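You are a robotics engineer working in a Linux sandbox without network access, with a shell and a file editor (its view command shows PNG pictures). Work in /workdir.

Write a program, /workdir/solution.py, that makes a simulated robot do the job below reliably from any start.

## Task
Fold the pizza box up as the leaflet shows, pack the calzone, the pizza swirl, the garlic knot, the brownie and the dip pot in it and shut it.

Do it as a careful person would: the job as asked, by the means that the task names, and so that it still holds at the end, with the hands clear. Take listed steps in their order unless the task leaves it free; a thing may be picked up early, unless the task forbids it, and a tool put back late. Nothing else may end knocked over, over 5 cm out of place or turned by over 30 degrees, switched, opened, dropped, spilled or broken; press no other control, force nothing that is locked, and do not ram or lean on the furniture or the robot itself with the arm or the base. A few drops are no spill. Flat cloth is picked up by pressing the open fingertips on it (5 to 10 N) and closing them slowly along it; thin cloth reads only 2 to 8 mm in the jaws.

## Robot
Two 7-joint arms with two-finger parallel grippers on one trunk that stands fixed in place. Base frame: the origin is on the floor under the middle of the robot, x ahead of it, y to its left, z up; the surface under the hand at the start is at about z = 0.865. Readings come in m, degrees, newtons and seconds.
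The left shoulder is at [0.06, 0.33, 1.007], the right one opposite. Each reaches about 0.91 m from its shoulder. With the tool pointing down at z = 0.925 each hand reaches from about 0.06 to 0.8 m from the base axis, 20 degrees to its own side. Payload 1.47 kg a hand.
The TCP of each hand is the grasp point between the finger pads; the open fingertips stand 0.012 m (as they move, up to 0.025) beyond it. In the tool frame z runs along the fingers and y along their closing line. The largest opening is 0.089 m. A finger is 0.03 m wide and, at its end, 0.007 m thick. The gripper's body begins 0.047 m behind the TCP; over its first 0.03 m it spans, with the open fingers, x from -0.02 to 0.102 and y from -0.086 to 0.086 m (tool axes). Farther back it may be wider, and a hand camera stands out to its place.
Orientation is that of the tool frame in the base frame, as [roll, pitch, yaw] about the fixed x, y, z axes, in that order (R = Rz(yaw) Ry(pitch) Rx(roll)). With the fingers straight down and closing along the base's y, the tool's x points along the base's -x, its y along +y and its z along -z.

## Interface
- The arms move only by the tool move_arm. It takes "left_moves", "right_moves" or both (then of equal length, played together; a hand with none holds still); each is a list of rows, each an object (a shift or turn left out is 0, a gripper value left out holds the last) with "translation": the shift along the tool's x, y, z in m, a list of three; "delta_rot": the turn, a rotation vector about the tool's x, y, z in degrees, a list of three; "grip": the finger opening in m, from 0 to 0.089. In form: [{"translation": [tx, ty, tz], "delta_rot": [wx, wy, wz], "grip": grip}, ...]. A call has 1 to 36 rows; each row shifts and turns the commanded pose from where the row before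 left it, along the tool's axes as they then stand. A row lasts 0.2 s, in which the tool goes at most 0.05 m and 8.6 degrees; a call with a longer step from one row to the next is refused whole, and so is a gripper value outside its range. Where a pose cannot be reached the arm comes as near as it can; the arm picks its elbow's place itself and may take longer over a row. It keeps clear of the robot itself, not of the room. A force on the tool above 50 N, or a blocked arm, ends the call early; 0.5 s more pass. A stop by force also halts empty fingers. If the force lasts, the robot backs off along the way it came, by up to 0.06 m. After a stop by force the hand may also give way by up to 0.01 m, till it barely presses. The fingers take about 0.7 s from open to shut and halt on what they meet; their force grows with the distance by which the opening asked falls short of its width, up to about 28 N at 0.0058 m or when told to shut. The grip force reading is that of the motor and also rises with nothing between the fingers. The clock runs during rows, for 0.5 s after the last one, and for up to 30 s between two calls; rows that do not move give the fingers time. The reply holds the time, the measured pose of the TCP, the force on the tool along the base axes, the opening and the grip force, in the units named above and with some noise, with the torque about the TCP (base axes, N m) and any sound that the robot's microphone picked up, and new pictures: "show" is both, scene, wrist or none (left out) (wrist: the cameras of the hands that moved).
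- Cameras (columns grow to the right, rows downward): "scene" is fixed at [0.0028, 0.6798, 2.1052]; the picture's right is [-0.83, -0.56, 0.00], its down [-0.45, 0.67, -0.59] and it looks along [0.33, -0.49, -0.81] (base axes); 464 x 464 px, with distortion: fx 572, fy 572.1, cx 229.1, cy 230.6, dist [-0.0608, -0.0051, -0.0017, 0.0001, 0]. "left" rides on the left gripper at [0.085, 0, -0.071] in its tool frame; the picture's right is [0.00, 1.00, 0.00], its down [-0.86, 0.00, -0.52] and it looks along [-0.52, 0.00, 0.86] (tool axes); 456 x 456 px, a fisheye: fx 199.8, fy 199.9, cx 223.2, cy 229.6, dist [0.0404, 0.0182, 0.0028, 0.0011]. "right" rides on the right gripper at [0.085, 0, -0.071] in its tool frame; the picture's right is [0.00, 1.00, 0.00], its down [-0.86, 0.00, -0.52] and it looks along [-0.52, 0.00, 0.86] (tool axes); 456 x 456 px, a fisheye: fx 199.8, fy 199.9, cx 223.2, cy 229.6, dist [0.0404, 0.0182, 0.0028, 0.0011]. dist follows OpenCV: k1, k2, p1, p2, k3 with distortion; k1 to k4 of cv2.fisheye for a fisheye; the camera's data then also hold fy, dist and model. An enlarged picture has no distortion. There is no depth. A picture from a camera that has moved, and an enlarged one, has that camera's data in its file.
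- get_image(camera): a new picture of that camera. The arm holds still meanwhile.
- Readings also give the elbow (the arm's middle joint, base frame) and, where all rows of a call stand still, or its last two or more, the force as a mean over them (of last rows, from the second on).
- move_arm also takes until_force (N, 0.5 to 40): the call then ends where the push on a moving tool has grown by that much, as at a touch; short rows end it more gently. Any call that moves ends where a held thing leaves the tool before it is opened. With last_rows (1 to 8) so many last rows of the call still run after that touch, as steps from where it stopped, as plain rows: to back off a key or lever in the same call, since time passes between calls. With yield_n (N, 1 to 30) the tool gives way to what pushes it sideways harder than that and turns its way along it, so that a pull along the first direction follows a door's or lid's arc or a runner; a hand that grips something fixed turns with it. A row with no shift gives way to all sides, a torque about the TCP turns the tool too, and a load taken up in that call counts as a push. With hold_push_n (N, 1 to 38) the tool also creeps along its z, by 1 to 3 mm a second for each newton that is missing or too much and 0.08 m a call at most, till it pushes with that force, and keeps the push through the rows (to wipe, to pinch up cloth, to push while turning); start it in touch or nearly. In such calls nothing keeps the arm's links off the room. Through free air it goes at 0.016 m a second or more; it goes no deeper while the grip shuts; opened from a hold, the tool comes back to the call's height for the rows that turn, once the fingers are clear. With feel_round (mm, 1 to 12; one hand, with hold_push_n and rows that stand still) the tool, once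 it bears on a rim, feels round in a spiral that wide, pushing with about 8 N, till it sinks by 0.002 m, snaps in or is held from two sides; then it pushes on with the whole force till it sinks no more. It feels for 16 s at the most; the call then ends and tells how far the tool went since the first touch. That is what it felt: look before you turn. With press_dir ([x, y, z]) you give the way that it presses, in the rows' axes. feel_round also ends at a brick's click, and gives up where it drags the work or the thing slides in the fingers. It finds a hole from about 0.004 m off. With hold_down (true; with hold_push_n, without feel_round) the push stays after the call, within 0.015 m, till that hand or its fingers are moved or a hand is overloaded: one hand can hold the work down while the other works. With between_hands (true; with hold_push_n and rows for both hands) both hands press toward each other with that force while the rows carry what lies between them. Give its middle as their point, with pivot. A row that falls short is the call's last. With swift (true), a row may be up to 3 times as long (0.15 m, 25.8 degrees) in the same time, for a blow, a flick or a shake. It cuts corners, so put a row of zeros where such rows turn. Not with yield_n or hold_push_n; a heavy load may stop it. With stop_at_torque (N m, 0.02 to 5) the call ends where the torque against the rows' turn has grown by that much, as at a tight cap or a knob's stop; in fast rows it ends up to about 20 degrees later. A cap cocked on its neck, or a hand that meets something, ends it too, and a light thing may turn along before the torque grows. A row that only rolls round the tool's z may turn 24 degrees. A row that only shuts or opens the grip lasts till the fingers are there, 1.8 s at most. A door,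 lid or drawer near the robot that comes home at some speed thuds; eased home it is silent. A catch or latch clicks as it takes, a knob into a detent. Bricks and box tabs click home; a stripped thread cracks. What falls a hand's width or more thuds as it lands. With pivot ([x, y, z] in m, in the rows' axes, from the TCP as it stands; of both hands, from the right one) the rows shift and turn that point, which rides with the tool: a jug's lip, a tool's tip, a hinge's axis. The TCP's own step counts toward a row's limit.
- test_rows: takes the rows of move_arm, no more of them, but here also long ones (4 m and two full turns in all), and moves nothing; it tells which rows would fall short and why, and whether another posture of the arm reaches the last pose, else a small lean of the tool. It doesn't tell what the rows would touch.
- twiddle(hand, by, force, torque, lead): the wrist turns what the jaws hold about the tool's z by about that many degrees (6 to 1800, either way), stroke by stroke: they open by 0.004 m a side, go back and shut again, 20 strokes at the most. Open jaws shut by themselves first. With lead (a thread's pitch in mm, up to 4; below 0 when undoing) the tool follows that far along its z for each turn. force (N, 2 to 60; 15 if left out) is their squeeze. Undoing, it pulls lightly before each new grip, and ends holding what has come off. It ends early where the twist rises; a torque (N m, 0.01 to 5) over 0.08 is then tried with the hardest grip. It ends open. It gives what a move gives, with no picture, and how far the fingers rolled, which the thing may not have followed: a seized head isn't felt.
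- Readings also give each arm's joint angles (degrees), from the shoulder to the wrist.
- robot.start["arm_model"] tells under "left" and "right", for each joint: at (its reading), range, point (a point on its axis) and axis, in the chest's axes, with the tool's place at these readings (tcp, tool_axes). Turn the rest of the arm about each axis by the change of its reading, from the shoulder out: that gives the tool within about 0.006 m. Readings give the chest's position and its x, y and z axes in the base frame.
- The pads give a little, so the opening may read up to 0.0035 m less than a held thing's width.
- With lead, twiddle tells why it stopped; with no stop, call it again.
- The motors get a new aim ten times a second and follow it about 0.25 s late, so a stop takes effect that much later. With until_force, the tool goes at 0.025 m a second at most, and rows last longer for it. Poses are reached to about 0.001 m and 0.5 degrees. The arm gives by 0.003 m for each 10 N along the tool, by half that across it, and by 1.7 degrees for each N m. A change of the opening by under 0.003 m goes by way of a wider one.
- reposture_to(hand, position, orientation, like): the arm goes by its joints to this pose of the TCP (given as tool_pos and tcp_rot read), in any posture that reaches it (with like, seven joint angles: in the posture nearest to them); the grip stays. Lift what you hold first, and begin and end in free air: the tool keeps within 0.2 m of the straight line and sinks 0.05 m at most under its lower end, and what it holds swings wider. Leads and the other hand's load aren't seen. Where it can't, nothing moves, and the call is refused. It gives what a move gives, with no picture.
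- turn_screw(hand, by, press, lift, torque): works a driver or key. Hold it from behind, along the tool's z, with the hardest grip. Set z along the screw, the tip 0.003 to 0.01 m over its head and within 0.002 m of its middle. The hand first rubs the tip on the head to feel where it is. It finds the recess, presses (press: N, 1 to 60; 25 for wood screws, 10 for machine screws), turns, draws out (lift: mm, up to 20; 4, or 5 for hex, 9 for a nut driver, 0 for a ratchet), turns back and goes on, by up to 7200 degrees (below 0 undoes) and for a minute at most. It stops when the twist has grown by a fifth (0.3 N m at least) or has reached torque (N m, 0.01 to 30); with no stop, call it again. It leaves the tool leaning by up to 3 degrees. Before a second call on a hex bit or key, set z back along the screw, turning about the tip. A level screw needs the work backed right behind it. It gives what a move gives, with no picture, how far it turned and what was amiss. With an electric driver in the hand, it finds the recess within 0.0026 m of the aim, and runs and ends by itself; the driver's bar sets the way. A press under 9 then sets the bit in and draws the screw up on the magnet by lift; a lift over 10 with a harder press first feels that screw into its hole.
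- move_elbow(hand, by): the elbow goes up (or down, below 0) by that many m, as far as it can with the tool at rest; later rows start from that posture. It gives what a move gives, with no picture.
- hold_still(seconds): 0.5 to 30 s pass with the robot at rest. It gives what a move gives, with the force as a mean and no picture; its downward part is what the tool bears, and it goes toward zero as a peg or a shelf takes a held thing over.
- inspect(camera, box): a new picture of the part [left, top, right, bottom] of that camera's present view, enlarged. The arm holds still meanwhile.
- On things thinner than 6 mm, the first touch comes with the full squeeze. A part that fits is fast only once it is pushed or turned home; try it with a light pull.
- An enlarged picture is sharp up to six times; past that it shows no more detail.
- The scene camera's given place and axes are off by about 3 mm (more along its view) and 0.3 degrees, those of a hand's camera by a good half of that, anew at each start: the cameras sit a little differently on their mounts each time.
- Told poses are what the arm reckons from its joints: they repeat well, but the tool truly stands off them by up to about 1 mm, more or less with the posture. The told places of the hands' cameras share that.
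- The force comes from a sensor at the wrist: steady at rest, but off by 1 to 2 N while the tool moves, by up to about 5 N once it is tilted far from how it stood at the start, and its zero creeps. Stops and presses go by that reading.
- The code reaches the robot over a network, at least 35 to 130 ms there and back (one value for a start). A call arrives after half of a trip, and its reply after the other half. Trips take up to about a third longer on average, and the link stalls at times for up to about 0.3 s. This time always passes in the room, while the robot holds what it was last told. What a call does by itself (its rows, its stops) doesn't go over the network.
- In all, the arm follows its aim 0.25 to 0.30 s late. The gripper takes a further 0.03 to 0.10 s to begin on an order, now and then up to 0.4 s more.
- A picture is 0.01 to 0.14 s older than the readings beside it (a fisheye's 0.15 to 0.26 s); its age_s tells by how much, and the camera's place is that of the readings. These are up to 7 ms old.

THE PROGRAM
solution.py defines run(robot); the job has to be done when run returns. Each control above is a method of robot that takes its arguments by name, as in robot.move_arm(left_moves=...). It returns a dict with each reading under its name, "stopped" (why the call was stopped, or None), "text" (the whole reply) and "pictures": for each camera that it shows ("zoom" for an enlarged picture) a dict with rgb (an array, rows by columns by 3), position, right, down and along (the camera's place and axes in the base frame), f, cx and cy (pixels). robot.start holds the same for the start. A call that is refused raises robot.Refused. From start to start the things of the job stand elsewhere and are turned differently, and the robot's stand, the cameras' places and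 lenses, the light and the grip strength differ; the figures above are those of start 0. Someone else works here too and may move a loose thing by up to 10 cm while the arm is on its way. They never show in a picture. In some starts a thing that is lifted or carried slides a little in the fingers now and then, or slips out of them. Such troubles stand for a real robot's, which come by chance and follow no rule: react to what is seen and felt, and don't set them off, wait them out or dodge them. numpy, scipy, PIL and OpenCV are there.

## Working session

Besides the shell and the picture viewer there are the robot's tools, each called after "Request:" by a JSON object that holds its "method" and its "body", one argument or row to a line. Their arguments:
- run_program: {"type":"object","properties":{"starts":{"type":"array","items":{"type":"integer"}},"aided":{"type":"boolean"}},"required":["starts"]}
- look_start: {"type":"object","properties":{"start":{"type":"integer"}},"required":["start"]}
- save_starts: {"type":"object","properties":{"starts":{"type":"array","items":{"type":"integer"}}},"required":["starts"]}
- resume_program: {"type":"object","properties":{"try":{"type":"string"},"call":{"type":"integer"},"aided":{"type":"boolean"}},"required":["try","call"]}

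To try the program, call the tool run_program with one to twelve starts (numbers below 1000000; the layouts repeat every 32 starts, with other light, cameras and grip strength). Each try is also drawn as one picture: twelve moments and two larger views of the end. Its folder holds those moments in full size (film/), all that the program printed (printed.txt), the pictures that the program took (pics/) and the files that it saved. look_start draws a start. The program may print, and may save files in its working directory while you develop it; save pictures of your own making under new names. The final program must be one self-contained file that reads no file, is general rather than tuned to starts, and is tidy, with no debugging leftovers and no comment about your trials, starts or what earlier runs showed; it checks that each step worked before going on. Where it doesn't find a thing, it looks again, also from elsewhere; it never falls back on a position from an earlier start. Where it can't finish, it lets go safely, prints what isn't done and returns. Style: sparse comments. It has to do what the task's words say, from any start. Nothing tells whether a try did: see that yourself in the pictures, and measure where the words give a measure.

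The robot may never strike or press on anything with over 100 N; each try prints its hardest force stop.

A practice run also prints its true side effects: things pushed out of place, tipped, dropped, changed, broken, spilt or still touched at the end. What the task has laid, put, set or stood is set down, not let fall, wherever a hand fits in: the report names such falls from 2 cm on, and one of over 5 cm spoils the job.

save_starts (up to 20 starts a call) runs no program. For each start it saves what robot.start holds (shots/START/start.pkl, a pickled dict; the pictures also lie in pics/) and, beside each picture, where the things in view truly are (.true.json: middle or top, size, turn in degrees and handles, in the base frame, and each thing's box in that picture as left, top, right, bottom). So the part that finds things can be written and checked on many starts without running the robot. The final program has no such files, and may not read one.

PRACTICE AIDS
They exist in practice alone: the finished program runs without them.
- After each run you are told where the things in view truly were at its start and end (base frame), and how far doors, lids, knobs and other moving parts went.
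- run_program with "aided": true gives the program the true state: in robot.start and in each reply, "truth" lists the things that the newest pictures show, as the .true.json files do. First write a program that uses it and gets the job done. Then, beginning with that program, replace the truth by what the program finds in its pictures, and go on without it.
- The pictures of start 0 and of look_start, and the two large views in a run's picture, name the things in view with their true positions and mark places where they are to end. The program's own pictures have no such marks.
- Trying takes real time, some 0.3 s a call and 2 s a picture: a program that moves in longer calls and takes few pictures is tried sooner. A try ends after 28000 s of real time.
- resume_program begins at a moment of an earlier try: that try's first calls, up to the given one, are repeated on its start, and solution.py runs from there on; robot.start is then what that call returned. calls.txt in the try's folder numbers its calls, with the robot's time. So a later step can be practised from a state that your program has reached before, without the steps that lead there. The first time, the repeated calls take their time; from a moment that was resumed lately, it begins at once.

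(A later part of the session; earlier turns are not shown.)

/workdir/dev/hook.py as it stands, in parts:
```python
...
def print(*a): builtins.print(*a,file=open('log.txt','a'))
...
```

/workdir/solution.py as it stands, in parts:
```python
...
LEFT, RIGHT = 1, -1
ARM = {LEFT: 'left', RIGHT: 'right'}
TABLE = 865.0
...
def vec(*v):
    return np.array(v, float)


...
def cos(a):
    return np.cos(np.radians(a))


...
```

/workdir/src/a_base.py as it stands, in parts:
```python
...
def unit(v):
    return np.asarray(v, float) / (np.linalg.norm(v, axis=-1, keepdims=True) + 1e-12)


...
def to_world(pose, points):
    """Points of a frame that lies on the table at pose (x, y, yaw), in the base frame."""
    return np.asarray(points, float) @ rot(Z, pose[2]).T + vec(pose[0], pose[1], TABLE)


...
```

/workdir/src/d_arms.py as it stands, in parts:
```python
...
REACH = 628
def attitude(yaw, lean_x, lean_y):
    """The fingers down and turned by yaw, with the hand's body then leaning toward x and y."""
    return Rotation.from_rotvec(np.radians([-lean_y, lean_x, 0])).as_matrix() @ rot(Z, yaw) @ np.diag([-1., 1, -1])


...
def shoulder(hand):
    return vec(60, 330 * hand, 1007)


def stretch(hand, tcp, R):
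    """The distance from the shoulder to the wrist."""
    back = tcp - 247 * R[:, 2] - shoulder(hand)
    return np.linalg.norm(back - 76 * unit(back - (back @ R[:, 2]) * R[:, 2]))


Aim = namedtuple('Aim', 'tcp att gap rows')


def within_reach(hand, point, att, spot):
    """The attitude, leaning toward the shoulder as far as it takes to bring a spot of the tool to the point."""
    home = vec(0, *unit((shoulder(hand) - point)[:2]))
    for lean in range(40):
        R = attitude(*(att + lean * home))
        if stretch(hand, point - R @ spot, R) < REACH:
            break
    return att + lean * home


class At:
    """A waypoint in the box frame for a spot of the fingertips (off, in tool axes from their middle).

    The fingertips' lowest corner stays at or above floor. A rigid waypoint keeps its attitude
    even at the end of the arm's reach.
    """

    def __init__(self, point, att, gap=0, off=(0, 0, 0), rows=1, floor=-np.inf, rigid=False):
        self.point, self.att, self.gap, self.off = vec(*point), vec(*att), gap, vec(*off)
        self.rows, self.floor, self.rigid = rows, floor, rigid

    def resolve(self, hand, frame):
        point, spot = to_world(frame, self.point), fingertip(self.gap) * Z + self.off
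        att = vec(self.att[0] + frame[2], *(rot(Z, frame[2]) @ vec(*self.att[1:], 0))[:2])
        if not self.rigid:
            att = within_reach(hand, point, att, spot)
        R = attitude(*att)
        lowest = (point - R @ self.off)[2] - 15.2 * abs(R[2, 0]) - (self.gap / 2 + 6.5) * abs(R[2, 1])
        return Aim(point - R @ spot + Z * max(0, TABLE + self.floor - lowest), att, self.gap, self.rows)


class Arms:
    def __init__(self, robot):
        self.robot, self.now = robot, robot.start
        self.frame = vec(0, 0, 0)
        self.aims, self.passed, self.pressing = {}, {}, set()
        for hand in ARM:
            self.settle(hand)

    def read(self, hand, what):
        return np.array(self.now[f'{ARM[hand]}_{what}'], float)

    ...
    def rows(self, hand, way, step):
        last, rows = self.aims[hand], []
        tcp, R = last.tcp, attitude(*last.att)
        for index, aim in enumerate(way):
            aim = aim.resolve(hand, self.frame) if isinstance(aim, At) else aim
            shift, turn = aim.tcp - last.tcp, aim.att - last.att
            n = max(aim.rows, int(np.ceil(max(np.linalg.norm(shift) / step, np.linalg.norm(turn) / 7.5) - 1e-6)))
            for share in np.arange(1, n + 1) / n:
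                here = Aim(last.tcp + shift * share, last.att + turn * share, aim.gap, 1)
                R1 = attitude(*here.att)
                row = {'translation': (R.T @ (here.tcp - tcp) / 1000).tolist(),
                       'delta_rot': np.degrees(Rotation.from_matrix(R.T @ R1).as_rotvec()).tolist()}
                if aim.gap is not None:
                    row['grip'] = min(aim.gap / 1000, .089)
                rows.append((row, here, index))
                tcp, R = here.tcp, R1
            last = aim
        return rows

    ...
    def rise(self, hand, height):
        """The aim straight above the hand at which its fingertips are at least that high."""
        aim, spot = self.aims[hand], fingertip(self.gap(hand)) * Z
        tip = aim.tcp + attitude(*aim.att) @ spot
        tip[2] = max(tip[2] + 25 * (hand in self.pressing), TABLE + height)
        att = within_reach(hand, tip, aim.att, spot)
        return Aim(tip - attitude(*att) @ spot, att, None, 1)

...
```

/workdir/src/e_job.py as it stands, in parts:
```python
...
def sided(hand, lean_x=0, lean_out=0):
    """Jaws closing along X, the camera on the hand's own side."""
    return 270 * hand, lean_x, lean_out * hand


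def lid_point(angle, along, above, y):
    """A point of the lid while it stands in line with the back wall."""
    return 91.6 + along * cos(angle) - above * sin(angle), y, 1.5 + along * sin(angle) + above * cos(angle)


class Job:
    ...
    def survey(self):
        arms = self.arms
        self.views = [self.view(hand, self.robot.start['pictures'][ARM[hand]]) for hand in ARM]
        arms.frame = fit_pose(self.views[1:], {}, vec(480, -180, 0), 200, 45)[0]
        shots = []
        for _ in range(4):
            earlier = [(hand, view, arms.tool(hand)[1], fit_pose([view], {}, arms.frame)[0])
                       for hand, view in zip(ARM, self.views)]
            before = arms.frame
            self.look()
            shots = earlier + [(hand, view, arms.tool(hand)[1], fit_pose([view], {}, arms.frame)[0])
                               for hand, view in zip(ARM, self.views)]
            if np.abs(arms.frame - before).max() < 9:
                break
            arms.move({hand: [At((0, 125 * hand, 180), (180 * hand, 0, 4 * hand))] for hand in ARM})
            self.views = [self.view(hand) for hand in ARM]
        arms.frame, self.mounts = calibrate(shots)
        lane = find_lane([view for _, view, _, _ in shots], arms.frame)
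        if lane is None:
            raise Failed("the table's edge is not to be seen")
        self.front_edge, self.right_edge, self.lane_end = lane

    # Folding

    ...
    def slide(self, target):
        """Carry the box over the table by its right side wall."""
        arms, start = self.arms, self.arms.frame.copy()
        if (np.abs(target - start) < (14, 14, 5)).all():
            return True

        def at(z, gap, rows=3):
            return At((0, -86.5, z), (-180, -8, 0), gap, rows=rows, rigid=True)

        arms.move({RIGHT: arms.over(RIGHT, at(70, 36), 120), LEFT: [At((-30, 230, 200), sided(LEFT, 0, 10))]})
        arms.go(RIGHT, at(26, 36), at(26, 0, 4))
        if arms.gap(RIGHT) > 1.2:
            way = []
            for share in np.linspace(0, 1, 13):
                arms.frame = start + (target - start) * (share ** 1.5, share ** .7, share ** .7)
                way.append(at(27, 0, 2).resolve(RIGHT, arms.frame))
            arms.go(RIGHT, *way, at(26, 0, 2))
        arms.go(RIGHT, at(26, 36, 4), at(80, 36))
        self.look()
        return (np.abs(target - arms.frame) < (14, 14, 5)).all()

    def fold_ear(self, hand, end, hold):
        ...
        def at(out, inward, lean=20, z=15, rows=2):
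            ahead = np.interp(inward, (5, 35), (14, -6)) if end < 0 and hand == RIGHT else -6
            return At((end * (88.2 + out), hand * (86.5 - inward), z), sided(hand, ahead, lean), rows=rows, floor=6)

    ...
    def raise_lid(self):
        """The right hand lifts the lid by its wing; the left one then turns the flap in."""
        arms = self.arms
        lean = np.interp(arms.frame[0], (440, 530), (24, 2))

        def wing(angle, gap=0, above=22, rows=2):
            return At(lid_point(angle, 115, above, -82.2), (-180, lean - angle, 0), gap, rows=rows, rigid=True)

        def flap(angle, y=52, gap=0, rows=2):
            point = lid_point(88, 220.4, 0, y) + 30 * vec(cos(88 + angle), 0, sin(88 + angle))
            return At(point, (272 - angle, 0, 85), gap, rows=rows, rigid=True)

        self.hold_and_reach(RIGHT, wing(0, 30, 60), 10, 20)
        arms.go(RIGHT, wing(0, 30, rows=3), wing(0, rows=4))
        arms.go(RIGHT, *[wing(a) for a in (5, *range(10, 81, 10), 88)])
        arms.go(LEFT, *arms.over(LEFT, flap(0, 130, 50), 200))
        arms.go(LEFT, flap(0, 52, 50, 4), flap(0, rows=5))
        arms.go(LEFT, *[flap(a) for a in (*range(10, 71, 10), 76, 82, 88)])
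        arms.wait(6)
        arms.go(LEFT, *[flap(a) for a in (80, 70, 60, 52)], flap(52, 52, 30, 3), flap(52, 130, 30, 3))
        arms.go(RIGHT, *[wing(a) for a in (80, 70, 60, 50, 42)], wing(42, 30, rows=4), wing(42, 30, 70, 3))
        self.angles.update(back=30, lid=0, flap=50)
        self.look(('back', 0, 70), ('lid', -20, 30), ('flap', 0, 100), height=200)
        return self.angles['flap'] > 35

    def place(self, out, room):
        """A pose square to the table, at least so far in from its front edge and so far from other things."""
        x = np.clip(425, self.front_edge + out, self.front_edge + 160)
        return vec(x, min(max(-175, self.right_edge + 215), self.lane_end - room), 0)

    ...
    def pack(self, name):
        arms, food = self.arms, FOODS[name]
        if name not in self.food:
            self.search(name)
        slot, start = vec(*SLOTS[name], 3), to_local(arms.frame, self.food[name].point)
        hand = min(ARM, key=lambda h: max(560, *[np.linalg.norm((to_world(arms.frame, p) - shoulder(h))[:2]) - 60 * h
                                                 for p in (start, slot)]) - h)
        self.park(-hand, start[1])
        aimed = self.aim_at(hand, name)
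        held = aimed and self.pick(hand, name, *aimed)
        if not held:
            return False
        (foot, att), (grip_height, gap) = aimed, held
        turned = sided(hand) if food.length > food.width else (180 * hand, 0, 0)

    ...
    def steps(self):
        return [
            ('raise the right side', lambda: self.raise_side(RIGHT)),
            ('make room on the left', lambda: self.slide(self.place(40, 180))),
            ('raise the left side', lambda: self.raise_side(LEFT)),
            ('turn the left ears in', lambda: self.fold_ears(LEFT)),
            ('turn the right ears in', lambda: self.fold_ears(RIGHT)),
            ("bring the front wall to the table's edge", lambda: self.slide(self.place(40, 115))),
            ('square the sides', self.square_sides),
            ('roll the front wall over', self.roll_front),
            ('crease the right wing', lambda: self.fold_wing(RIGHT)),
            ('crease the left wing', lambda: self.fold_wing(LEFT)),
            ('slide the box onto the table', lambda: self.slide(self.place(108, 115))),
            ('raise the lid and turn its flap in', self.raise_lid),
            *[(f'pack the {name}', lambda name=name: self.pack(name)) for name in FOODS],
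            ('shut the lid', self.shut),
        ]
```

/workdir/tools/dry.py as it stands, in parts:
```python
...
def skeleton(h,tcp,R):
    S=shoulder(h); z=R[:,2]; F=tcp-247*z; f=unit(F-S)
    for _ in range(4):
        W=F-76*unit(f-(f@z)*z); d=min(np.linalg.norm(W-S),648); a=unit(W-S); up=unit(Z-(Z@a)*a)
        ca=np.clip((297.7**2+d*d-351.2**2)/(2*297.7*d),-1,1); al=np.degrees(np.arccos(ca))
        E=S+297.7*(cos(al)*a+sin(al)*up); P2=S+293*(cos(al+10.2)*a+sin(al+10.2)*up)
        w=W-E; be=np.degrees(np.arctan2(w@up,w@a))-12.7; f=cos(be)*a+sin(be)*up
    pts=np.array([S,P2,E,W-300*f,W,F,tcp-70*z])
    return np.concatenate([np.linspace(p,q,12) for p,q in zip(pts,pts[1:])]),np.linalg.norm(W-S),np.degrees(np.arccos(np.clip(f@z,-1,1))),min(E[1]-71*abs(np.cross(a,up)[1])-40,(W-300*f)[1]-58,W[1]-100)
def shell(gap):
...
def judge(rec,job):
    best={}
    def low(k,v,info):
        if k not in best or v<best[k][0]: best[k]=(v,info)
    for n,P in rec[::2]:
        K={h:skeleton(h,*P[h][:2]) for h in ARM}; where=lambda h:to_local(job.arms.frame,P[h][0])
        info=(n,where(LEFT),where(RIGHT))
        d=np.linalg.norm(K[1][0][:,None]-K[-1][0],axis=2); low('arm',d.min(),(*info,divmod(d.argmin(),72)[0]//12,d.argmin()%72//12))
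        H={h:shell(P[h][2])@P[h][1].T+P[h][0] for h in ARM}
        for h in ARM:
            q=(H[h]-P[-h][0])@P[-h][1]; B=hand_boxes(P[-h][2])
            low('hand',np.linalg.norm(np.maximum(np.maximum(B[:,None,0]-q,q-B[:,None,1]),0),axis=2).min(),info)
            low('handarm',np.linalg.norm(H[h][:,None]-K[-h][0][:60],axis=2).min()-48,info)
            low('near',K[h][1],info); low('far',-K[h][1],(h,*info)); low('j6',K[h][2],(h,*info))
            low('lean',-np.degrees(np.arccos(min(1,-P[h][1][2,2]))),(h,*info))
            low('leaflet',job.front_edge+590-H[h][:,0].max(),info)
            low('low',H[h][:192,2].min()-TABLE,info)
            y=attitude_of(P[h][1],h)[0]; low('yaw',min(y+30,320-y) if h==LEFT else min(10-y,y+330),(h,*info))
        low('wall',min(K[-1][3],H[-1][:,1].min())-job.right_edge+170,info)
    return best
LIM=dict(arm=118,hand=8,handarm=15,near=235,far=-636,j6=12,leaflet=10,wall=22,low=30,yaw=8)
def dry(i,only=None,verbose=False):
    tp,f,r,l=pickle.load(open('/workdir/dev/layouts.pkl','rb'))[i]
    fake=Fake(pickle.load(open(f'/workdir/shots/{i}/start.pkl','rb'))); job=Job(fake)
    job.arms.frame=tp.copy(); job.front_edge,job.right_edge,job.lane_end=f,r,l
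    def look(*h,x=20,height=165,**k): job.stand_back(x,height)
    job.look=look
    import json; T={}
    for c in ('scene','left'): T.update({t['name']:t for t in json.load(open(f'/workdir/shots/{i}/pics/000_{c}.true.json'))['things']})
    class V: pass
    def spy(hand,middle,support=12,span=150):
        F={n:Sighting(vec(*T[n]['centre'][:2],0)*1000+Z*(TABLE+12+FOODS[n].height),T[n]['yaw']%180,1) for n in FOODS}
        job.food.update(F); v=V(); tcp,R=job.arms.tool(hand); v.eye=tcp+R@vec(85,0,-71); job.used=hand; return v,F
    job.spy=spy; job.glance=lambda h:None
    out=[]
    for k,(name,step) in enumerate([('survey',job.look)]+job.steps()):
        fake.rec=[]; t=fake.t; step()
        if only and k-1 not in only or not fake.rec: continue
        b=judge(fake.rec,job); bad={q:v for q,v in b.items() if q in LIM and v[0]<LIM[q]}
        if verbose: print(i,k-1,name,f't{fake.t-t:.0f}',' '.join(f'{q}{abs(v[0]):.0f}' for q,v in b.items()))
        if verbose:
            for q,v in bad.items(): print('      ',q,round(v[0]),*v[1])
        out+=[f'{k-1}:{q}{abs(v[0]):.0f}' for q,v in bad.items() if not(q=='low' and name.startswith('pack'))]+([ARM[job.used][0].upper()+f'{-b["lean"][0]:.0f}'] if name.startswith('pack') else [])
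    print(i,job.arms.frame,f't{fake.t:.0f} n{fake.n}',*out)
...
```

```bash
cd /workdir && python3 - <<'E'
s=open('src/d_arms.py').read()
a=s.index('def stretch'); b=s.index('class At:')
s=s[:a]+'''def stretch(hand, tcp, R):
    """The way from the shoulder to the wrist."""
    back = tcp - 247 * R[:, 2] - shoulder(hand)
    return back - 76 * unit(back - (back @ R[:, 2]) * R[:, 2])


def elbow_side(way):
    """How far to the right of its shoulder an arm's elbow housing reaches."""
    length = np.linalg.norm(way)
    steep = np.arccos(np.clip((length ** 2 - 34700) / (595 * length), -1, 1)) + np.arcsin(way[2] / length)
    return unit(way[:2]) @ (71, -298 * np.cos(steep)) + 40


Aim = namedtuple('Aim', 'tcp att gap rows')


def eased(hand, point, att, spot, elbow_room):
    """The attitude with as much more lean as the arm's reach and the room for its elbow call for."""
    att, home = vec(*att), vec(0, *unit((shoulder(hand) - point)[:2]))
    for _ in range(36):
        R = attitude(*att)
        way = stretch(hand, point - R @ spot, R)
        if np.linalg.norm(way) > REACH:
            att += home
        elif hand == RIGHT and elbow_side(way) > elbow_room and att[1] < 24:
            att[1] += 1
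        else:
            break
    return att


'''+s[b:]
s=s.replace("def resolve(self, hand, frame):","def resolve(self, hand, frame, elbow_room=np.inf):")
s=s.replace("att = within_reach(hand, point, att, spot)\n        R = attitude(*att)\n        lowest","att = eased(hand, point, att, spot, elbow_room)\n        R = attitude(*att)\n        lowest")
s=s.replace("self.frame = vec(0, 0, 0)","self.frame, self.elbow_room = vec(0, 0, 0), 115")
s=s.replace("aim.resolve(hand, self.frame) if","aim.resolve(hand, self.frame, self.elbow_room) if")
s=s.replace("att = within_reach(hand, tip, aim.att, spot)","att = eased(hand, tip, aim.att, spot, self.elbow_room)")
s=s.replace("even at the end of the arm's reach.","however awkward that is for the arm.")
open('src/d_arms.py','w').write(s)

s=open('src/e_job.py').read()
s=s.replace("""        self.front_edge, self.right_edge, self.lane_end = lane
""","""        self.front_edge, self.right_edge, self.lane_end = lane
        arms.elbow_room = max(115, -185 - self.right_edge)
""")
s=s.replace("""            return At((0, -86.5, z), (-180, -8, 0), gap, rows=rows, rigid=True)""","""            return At((0, -86.5, z), (-180, lean, 0), gap, rows=rows, rigid=True)""")
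s=s.replace("""            return True

        def at(z, gap, rows=3):
            return At((0, -86.5""","""            return True
        lean = np.interp(max(start[0], target[0]), (440, 560), (8, -8))

        def at(z, gap, rows=3):
            return At((0, -86.5""")
s=s.replace("ahead = np.interp(inward, (5, 35), (14, -6)) if end < 0 and hand == RIGHT else -6\n            return At((end * (88.2 + out), hand * (86.5 - inward), z), sided(hand, ahead, lean), rows=rows, floor=6)",
"return At((end * (88.2 + out), hand * (86.5 - inward), z), sided(hand, -6 * end, lean), rows=rows, floor=6)")
s=s.replace("""    def place(self, out, room):
        \"\"\"A pose square to the table, at least so far in from its front edge and so far from other things.\"\"\"
        x = np.clip(425, self.front_edge + out, self.front_edge + 160)
        return vec(x, min(max(-175, self.right_edge + 215), self.lane_end - room), 0)""",
"""    def place(self, x, inside, room):
        \"\"\"A pose square to the table near x, at least so far inside its front edge and so far from other things.\"\"\"
        x = np.clip(x, self.front_edge + inside, self.front_edge + 225)
        return vec(x, min(max(-175, self.right_edge + 175), self.lane_end - room), 0)""")
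s=s.replace("self.place(40, 180)","self.place(485, 40, 180)").replace("self.place(40, 115)","self.place(435, 40, 115)").replace("self.place(108, 115)","self.place(435, 108, 115)")
s=s.replace("lean = np.interp(arms.frame[0], (440, 530), (24, 2))","lean = np.interp(arms.frame[0], (435, 540), (14, -4))")
open('src/e_job.py','w').write(s)
s=open('tools/dry.py').read()
s=s.replace("job.front_edge+590-H[h][:,0].max()","job.front_edge+595-(H[h][:,0]-.32*(H[h][:,2]-TABLE)).max()")
s=s.replace("job.front_edge,job.right_edge,job.lane_end=f,r,l","job.front_edge,job.right_edge,job.lane_end=f,r,l; job.arms.elbow_room=max(115,-185-r)").replace("near=235","near=215").replace("low=30","low=25").replace("j6=12","j6=8").replace("{abs(v[0]):.0f}","{v[0]:.0f}")
open('tools/dry.py','w').write(s)
E
python3 tools/dry.py '[5,31,9,7,8,12,30,23,28,20,10,1]' | cut -c1-200
```

```text
9 [ 435. -129.    0.] t495 n166 4:wall-0 11:wall7 12:wall17 L4 13:wall17 L0 14:wall17 L0 15:wall17 L0 16:wall17 L0 17:wall17
7 [ 435. -175.    0.] t496 n166 L4 L7 L0 L0 L0
8 [ 435. -172.    0.] t500 n166 L4 L6 L0 L0 L0
12 [ 495. -253.    0.] t515 n174 11:j63 R8 R0 R0 R0 R0
28 [ 435. -224.    0.] t494 n168 11:j67 L4 R0 R0 L0 L3
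20 [ 435. -175.    0.] t504 n170 0:near205 R4 R0 L0 L0 R0
5 [ 435. -123.    0.] t493 n166 4:wall1 11:wall1 12:wall16 L4 13:wall16 L0 14:wall16 L0 15:wall16 L0 16:wall16 L0 17:wall16
31 [ 435. -124.    0.] t499 n166 4:wall-1 11:wall2 12:wall16 L4 13:wall16 L0 14:wall16 L0 15:wall16 L0 16:wall16 L0 17:wall16
30 [ 540. -175.    0.] t512 n171 L8 L18 L5 L0 L8
23 [ 493. -215.    0.] t517 n173 11:j66 L7 L18 R3 L1 L10
10 [ 435. -175.    0.] t496 n166 L4 L7 L0 L0 L0
1 [ 435. -174.    0.] t494 n166 L4 L7 L0 L0 L0
```

```bash
cd /workdir && python3 tools/dry.py '[5]' '[4,11,12]' | cut -c1-200; python3 - <<'E'
import sys; sys.argv=['x']
exec(open('/workdir/tools/dry.py').read().split("if __name__")[0])
for y in (-123,-140):
  for lean in (14,20,24):
    fr=vec(435,y,0); o=[]
    for a in (0,20,40,50,60,70,80,88):
        aim=At(lid_point(a,115,22,-82.2),(-180,lean-a,0),rigid=True).resolve(RIGHT,fr); R=attitude(*aim.att)
        k=skeleton(RIGHT,aim.tcp,R); o.append(f'{a}:d{k[1]:.0f} j{k[2]:.0f} w{k[3]+469:.0f}')
    print(y,lean,*o)
E
```

```text
5 4 turn the right ears in t29 arm135 hand16 handarm87 near261 far-624 j639 lean-31 leaflet159 low42 yaw50 wall1
       wall 1 35 [-0. 45. 84.] [ 146. -159.  121.]
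5 11 raise the lid and turn its flap in t41 arm157 hand46 handarm118 near252 far-623 j611 lean-85 leaflet89 low60 yaw48 wall1
       wall 1 84 [10. 45. 34.] [ 50. -82. 124.]
5 12 pack the calzone t30 arm235 hand99 handarm125 near258 far-567 j655 lean-4 leaflet358 low78 yaw50 wall16
       wall 16 93 [ 20. 117. 224.] [ -10. -235.  221.]
5 [ 435. -123.    0.] t493 n166 4:wall1 11:wall1 12:wall16 L4
-123 14 0:d608 j88 w74 20:d511 j58 w60 40:d406 j31 w42 50:d358 j18 w32 60:d358 j11 w28 70:d346 j12 w23 80:d293 j21 w12 88:d252 j33 w2
-123 20 0:d635 j101 w77 20:d540 j67 w64 40:d433 j40 w45 50:d379 j27 w35 60:d339 j15 w26 70:d347 j11 w24 80:d313 j14 w15 88:d271 j24 w4
-123 24 0:d653 j112 w79 20:d559 j74 w66 40:d451 j46 w48 50:d396 j32 w37 60:d345 j20 w27 70:d335 j12 w24 80:d324 j12 w17 88:d284 j19 w7
-140 14 0:d605 j87 w67 20:d507 j57 w55 40:d401 j30 w39 50:d353 j17 w30 60:d362 j11 w28 70:d354 j11 w24 80:d294 j19 w12 88:d249 j31 w2
-140 20 0:d633 j100 w70 20:d536 j67 w58 40:d429 j39 w42 50:d374 j26 w33 60:d334 j14 w26 70:d355 j10 w25 80:d319 j13 w16 88:d271 j22 w5
-140 24 0:d651 j112 w72 20:d556 j73 w60 40:d448 j45 w44 50:d392 j32 w35 60:d339 j19 w26 70:d338 j11 w25 80:d333 j11 w18 88:d286 j17 w8
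```

```bash
cd /workdir && ls runs/040_start31/film; tail -5 runs/040_start31/calls.txt | cut -c1-400
```

```text
00_0s.png
01_18s.png
02_42s.png
03_48s.png
04_66s.png
05_78s.png
06_100s.png
07_111s.png
08_124s.png
09_131s.png
10_149s.png
11_162s.png
51 148.9 s move_arm
52 153.5 s hold_still
53 155.6 s move_arm
54 159.0 s move_arm
55 161.8 s move_arm
```

View /workdir/runs/040_start31/film.png

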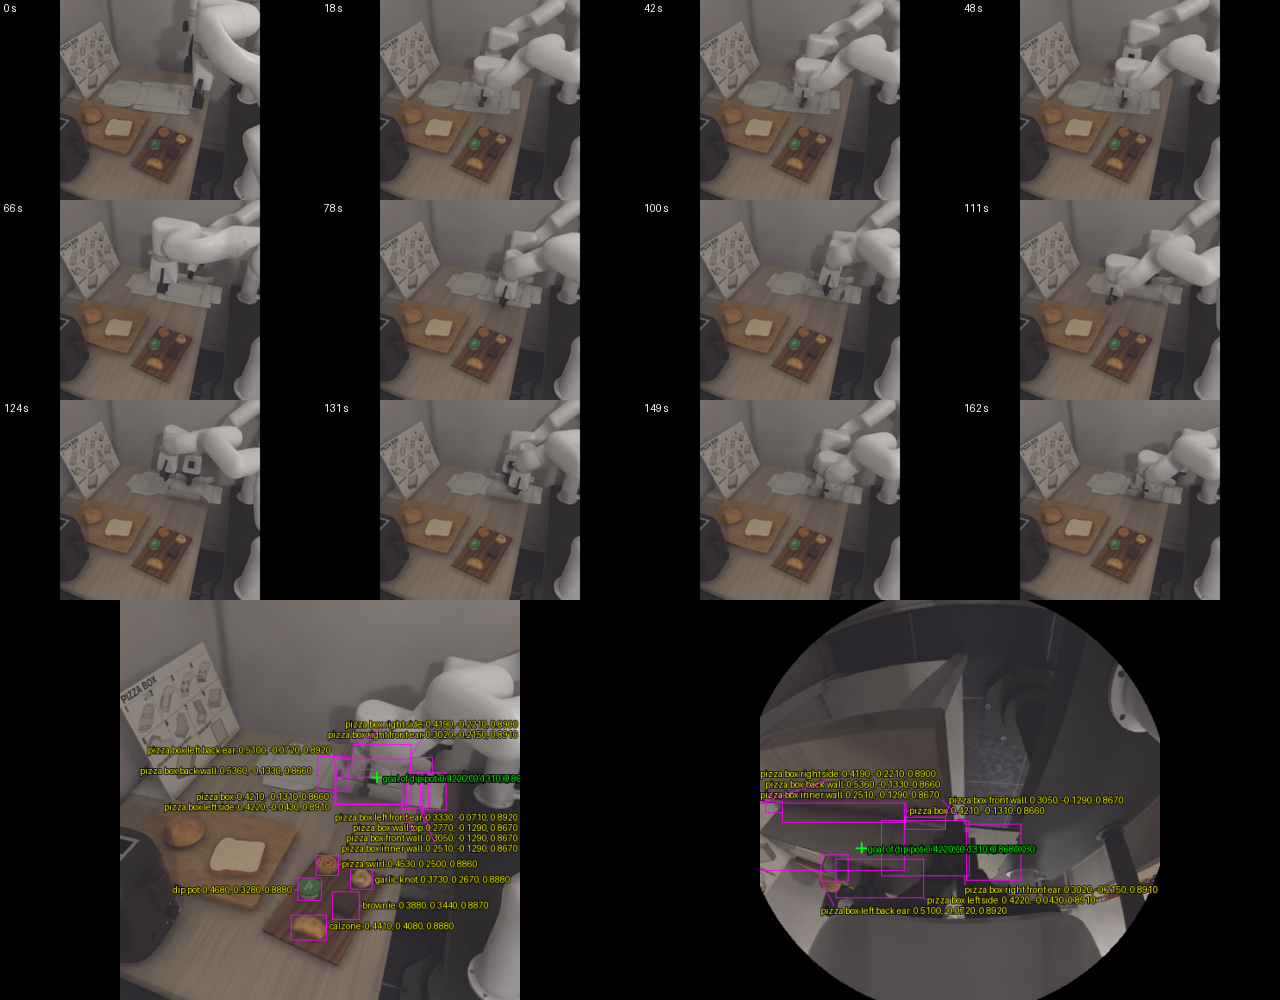

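```bash
cd /workdir && python3 - <<'E'
s=open('src/e_job.py').read()
s=s.replace("self.place(435, 108, 115)","self.place(480 if self.arms.elbow_room < 140 else 435, 108, 115)")
s=s.replace("""        hand = min(ARM, key=lambda h: max(560, *[np.linalg.norm((to_world(arms.frame, p) - shoulder(h))[:2]) - 60 * h
                                                 for p in (start, slot)]) - h)""","""        hand = min(ARM, key=lambda h: max(650, *[np.linalg.norm((to_world(arms.frame, p) - shoulder(h))[:2]) - 15 * h
                                                 for p in (start, slot)]) - h)""")
open('src/e_job.py','w').write(s)
s=open('tools/dry.py').read()
s=s.replace("W[1]-100","W[1]-75")
open('tools/dry.py','w').write(s)
E
python3 tools/dry.py 'list(range(32))' | cut -c1-200
```

```text
4 [ 435. -175.    0.] t497 n166 L4 L7 L0 L0 L0
5 [ 467. -123.    0.] t519 n173 4:wall12 11:wall16 L4 13:wall11 R1 14:wall16 L1 L0 L0
6 [ 435. -175.    0.] t501 n168 L4 R0 L0 L0 L0
7 [ 435. -175.    0.] t503 n168 L4 R0 L0 L0 L0
12 [ 495. -253.    0.] t515 n174 11:j63 R8 R0 R0 R0 R0
13 [ 435. -175.    0.] t497 n168 L4 R0 L0 L0 L0
14 [ 435. -175.    0.] t498 n168 L4 R0 L0 L0 L0
15 [ 435. -175.    0.] t497 n168 L4 R0 L0 L0 L0
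20 [ 435. -175.    0.] t500 n168 0:near205 L4 R0 L0 L0 L0
21 [ 435. -175.    0.] t502 n168 L4 R0 L0 L0 L0
22 [ 435. -175.    0.] t497 n168 L4 R0 L0 L0 L0
23 [ 493. -215.    0.] t517 n173 11:j66 L7 R3 R0 L0 L10
28 [ 435. -224.    0.] t501 n170 11:j67 R4 R0 R0 L0 R0
29 [ 435. -175.    0.] t499 n168 L4 R0 L0 L0 L0
30 [ 540. -175.    0.] t518 n173 L8 R2 R0 L0 L8
31 [ 480. -124.    0.] t518 n171 4:wall12 L4 L3 L0 L0 L0
0 [ 435. -170.    0.] t499 n166 L4 L6 L0 L0 L0
1 [ 435. -174.    0.] t501 n168 L4 R0 L0 L0 L0
2 [ 435. -175.    0.] t496 n168 L4 R0 L0 L0 L0
3 [ 435. -175.    0.] t496 n168 L4 R0 L0 L0 L0
8 [ 435. -172.    0.] t500 n166 L4 L6 L0 L0 L0
9 [ 480. -129.    0.] t522 n173 4:wall15 L4 R0 L0 L0 L0
10 [ 435. -175.    0.] t503 n168 L4 R0 L0 L0 L0
11 [ 435. -180.    0.] t495 n168 L4 R0 L0 L0 L0
16 [ 435. -182.    0.] t496 n168 L4 R0 L0 L0 L0
17 [ 435. -175.    0.] t499 n168 L4 R0 L0 L0 L0
18 [ 435. -175.    0.] t505 n168 L4 R0 L0 L0 L0
19 [ 435. -174.    0.] t499 n168 L4 R0 L0 L0 L0
24 [ 435. -175.    0.] t502 n168 L4 R0 L0 L0 L0
25 [ 435. -173.    0.] t500 n168 L4 R0 L0 L0 L0
26 [ 435. -175.    0.] t498 n168 L4 R0 L0 L0 L0
27 [ 435. -209.    0.] t500 n168 L4 R0 L2 L0 L1
```

```bash
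cd /workdir && ./mk 'devrun(robot)'
```

```text
(no output)
```

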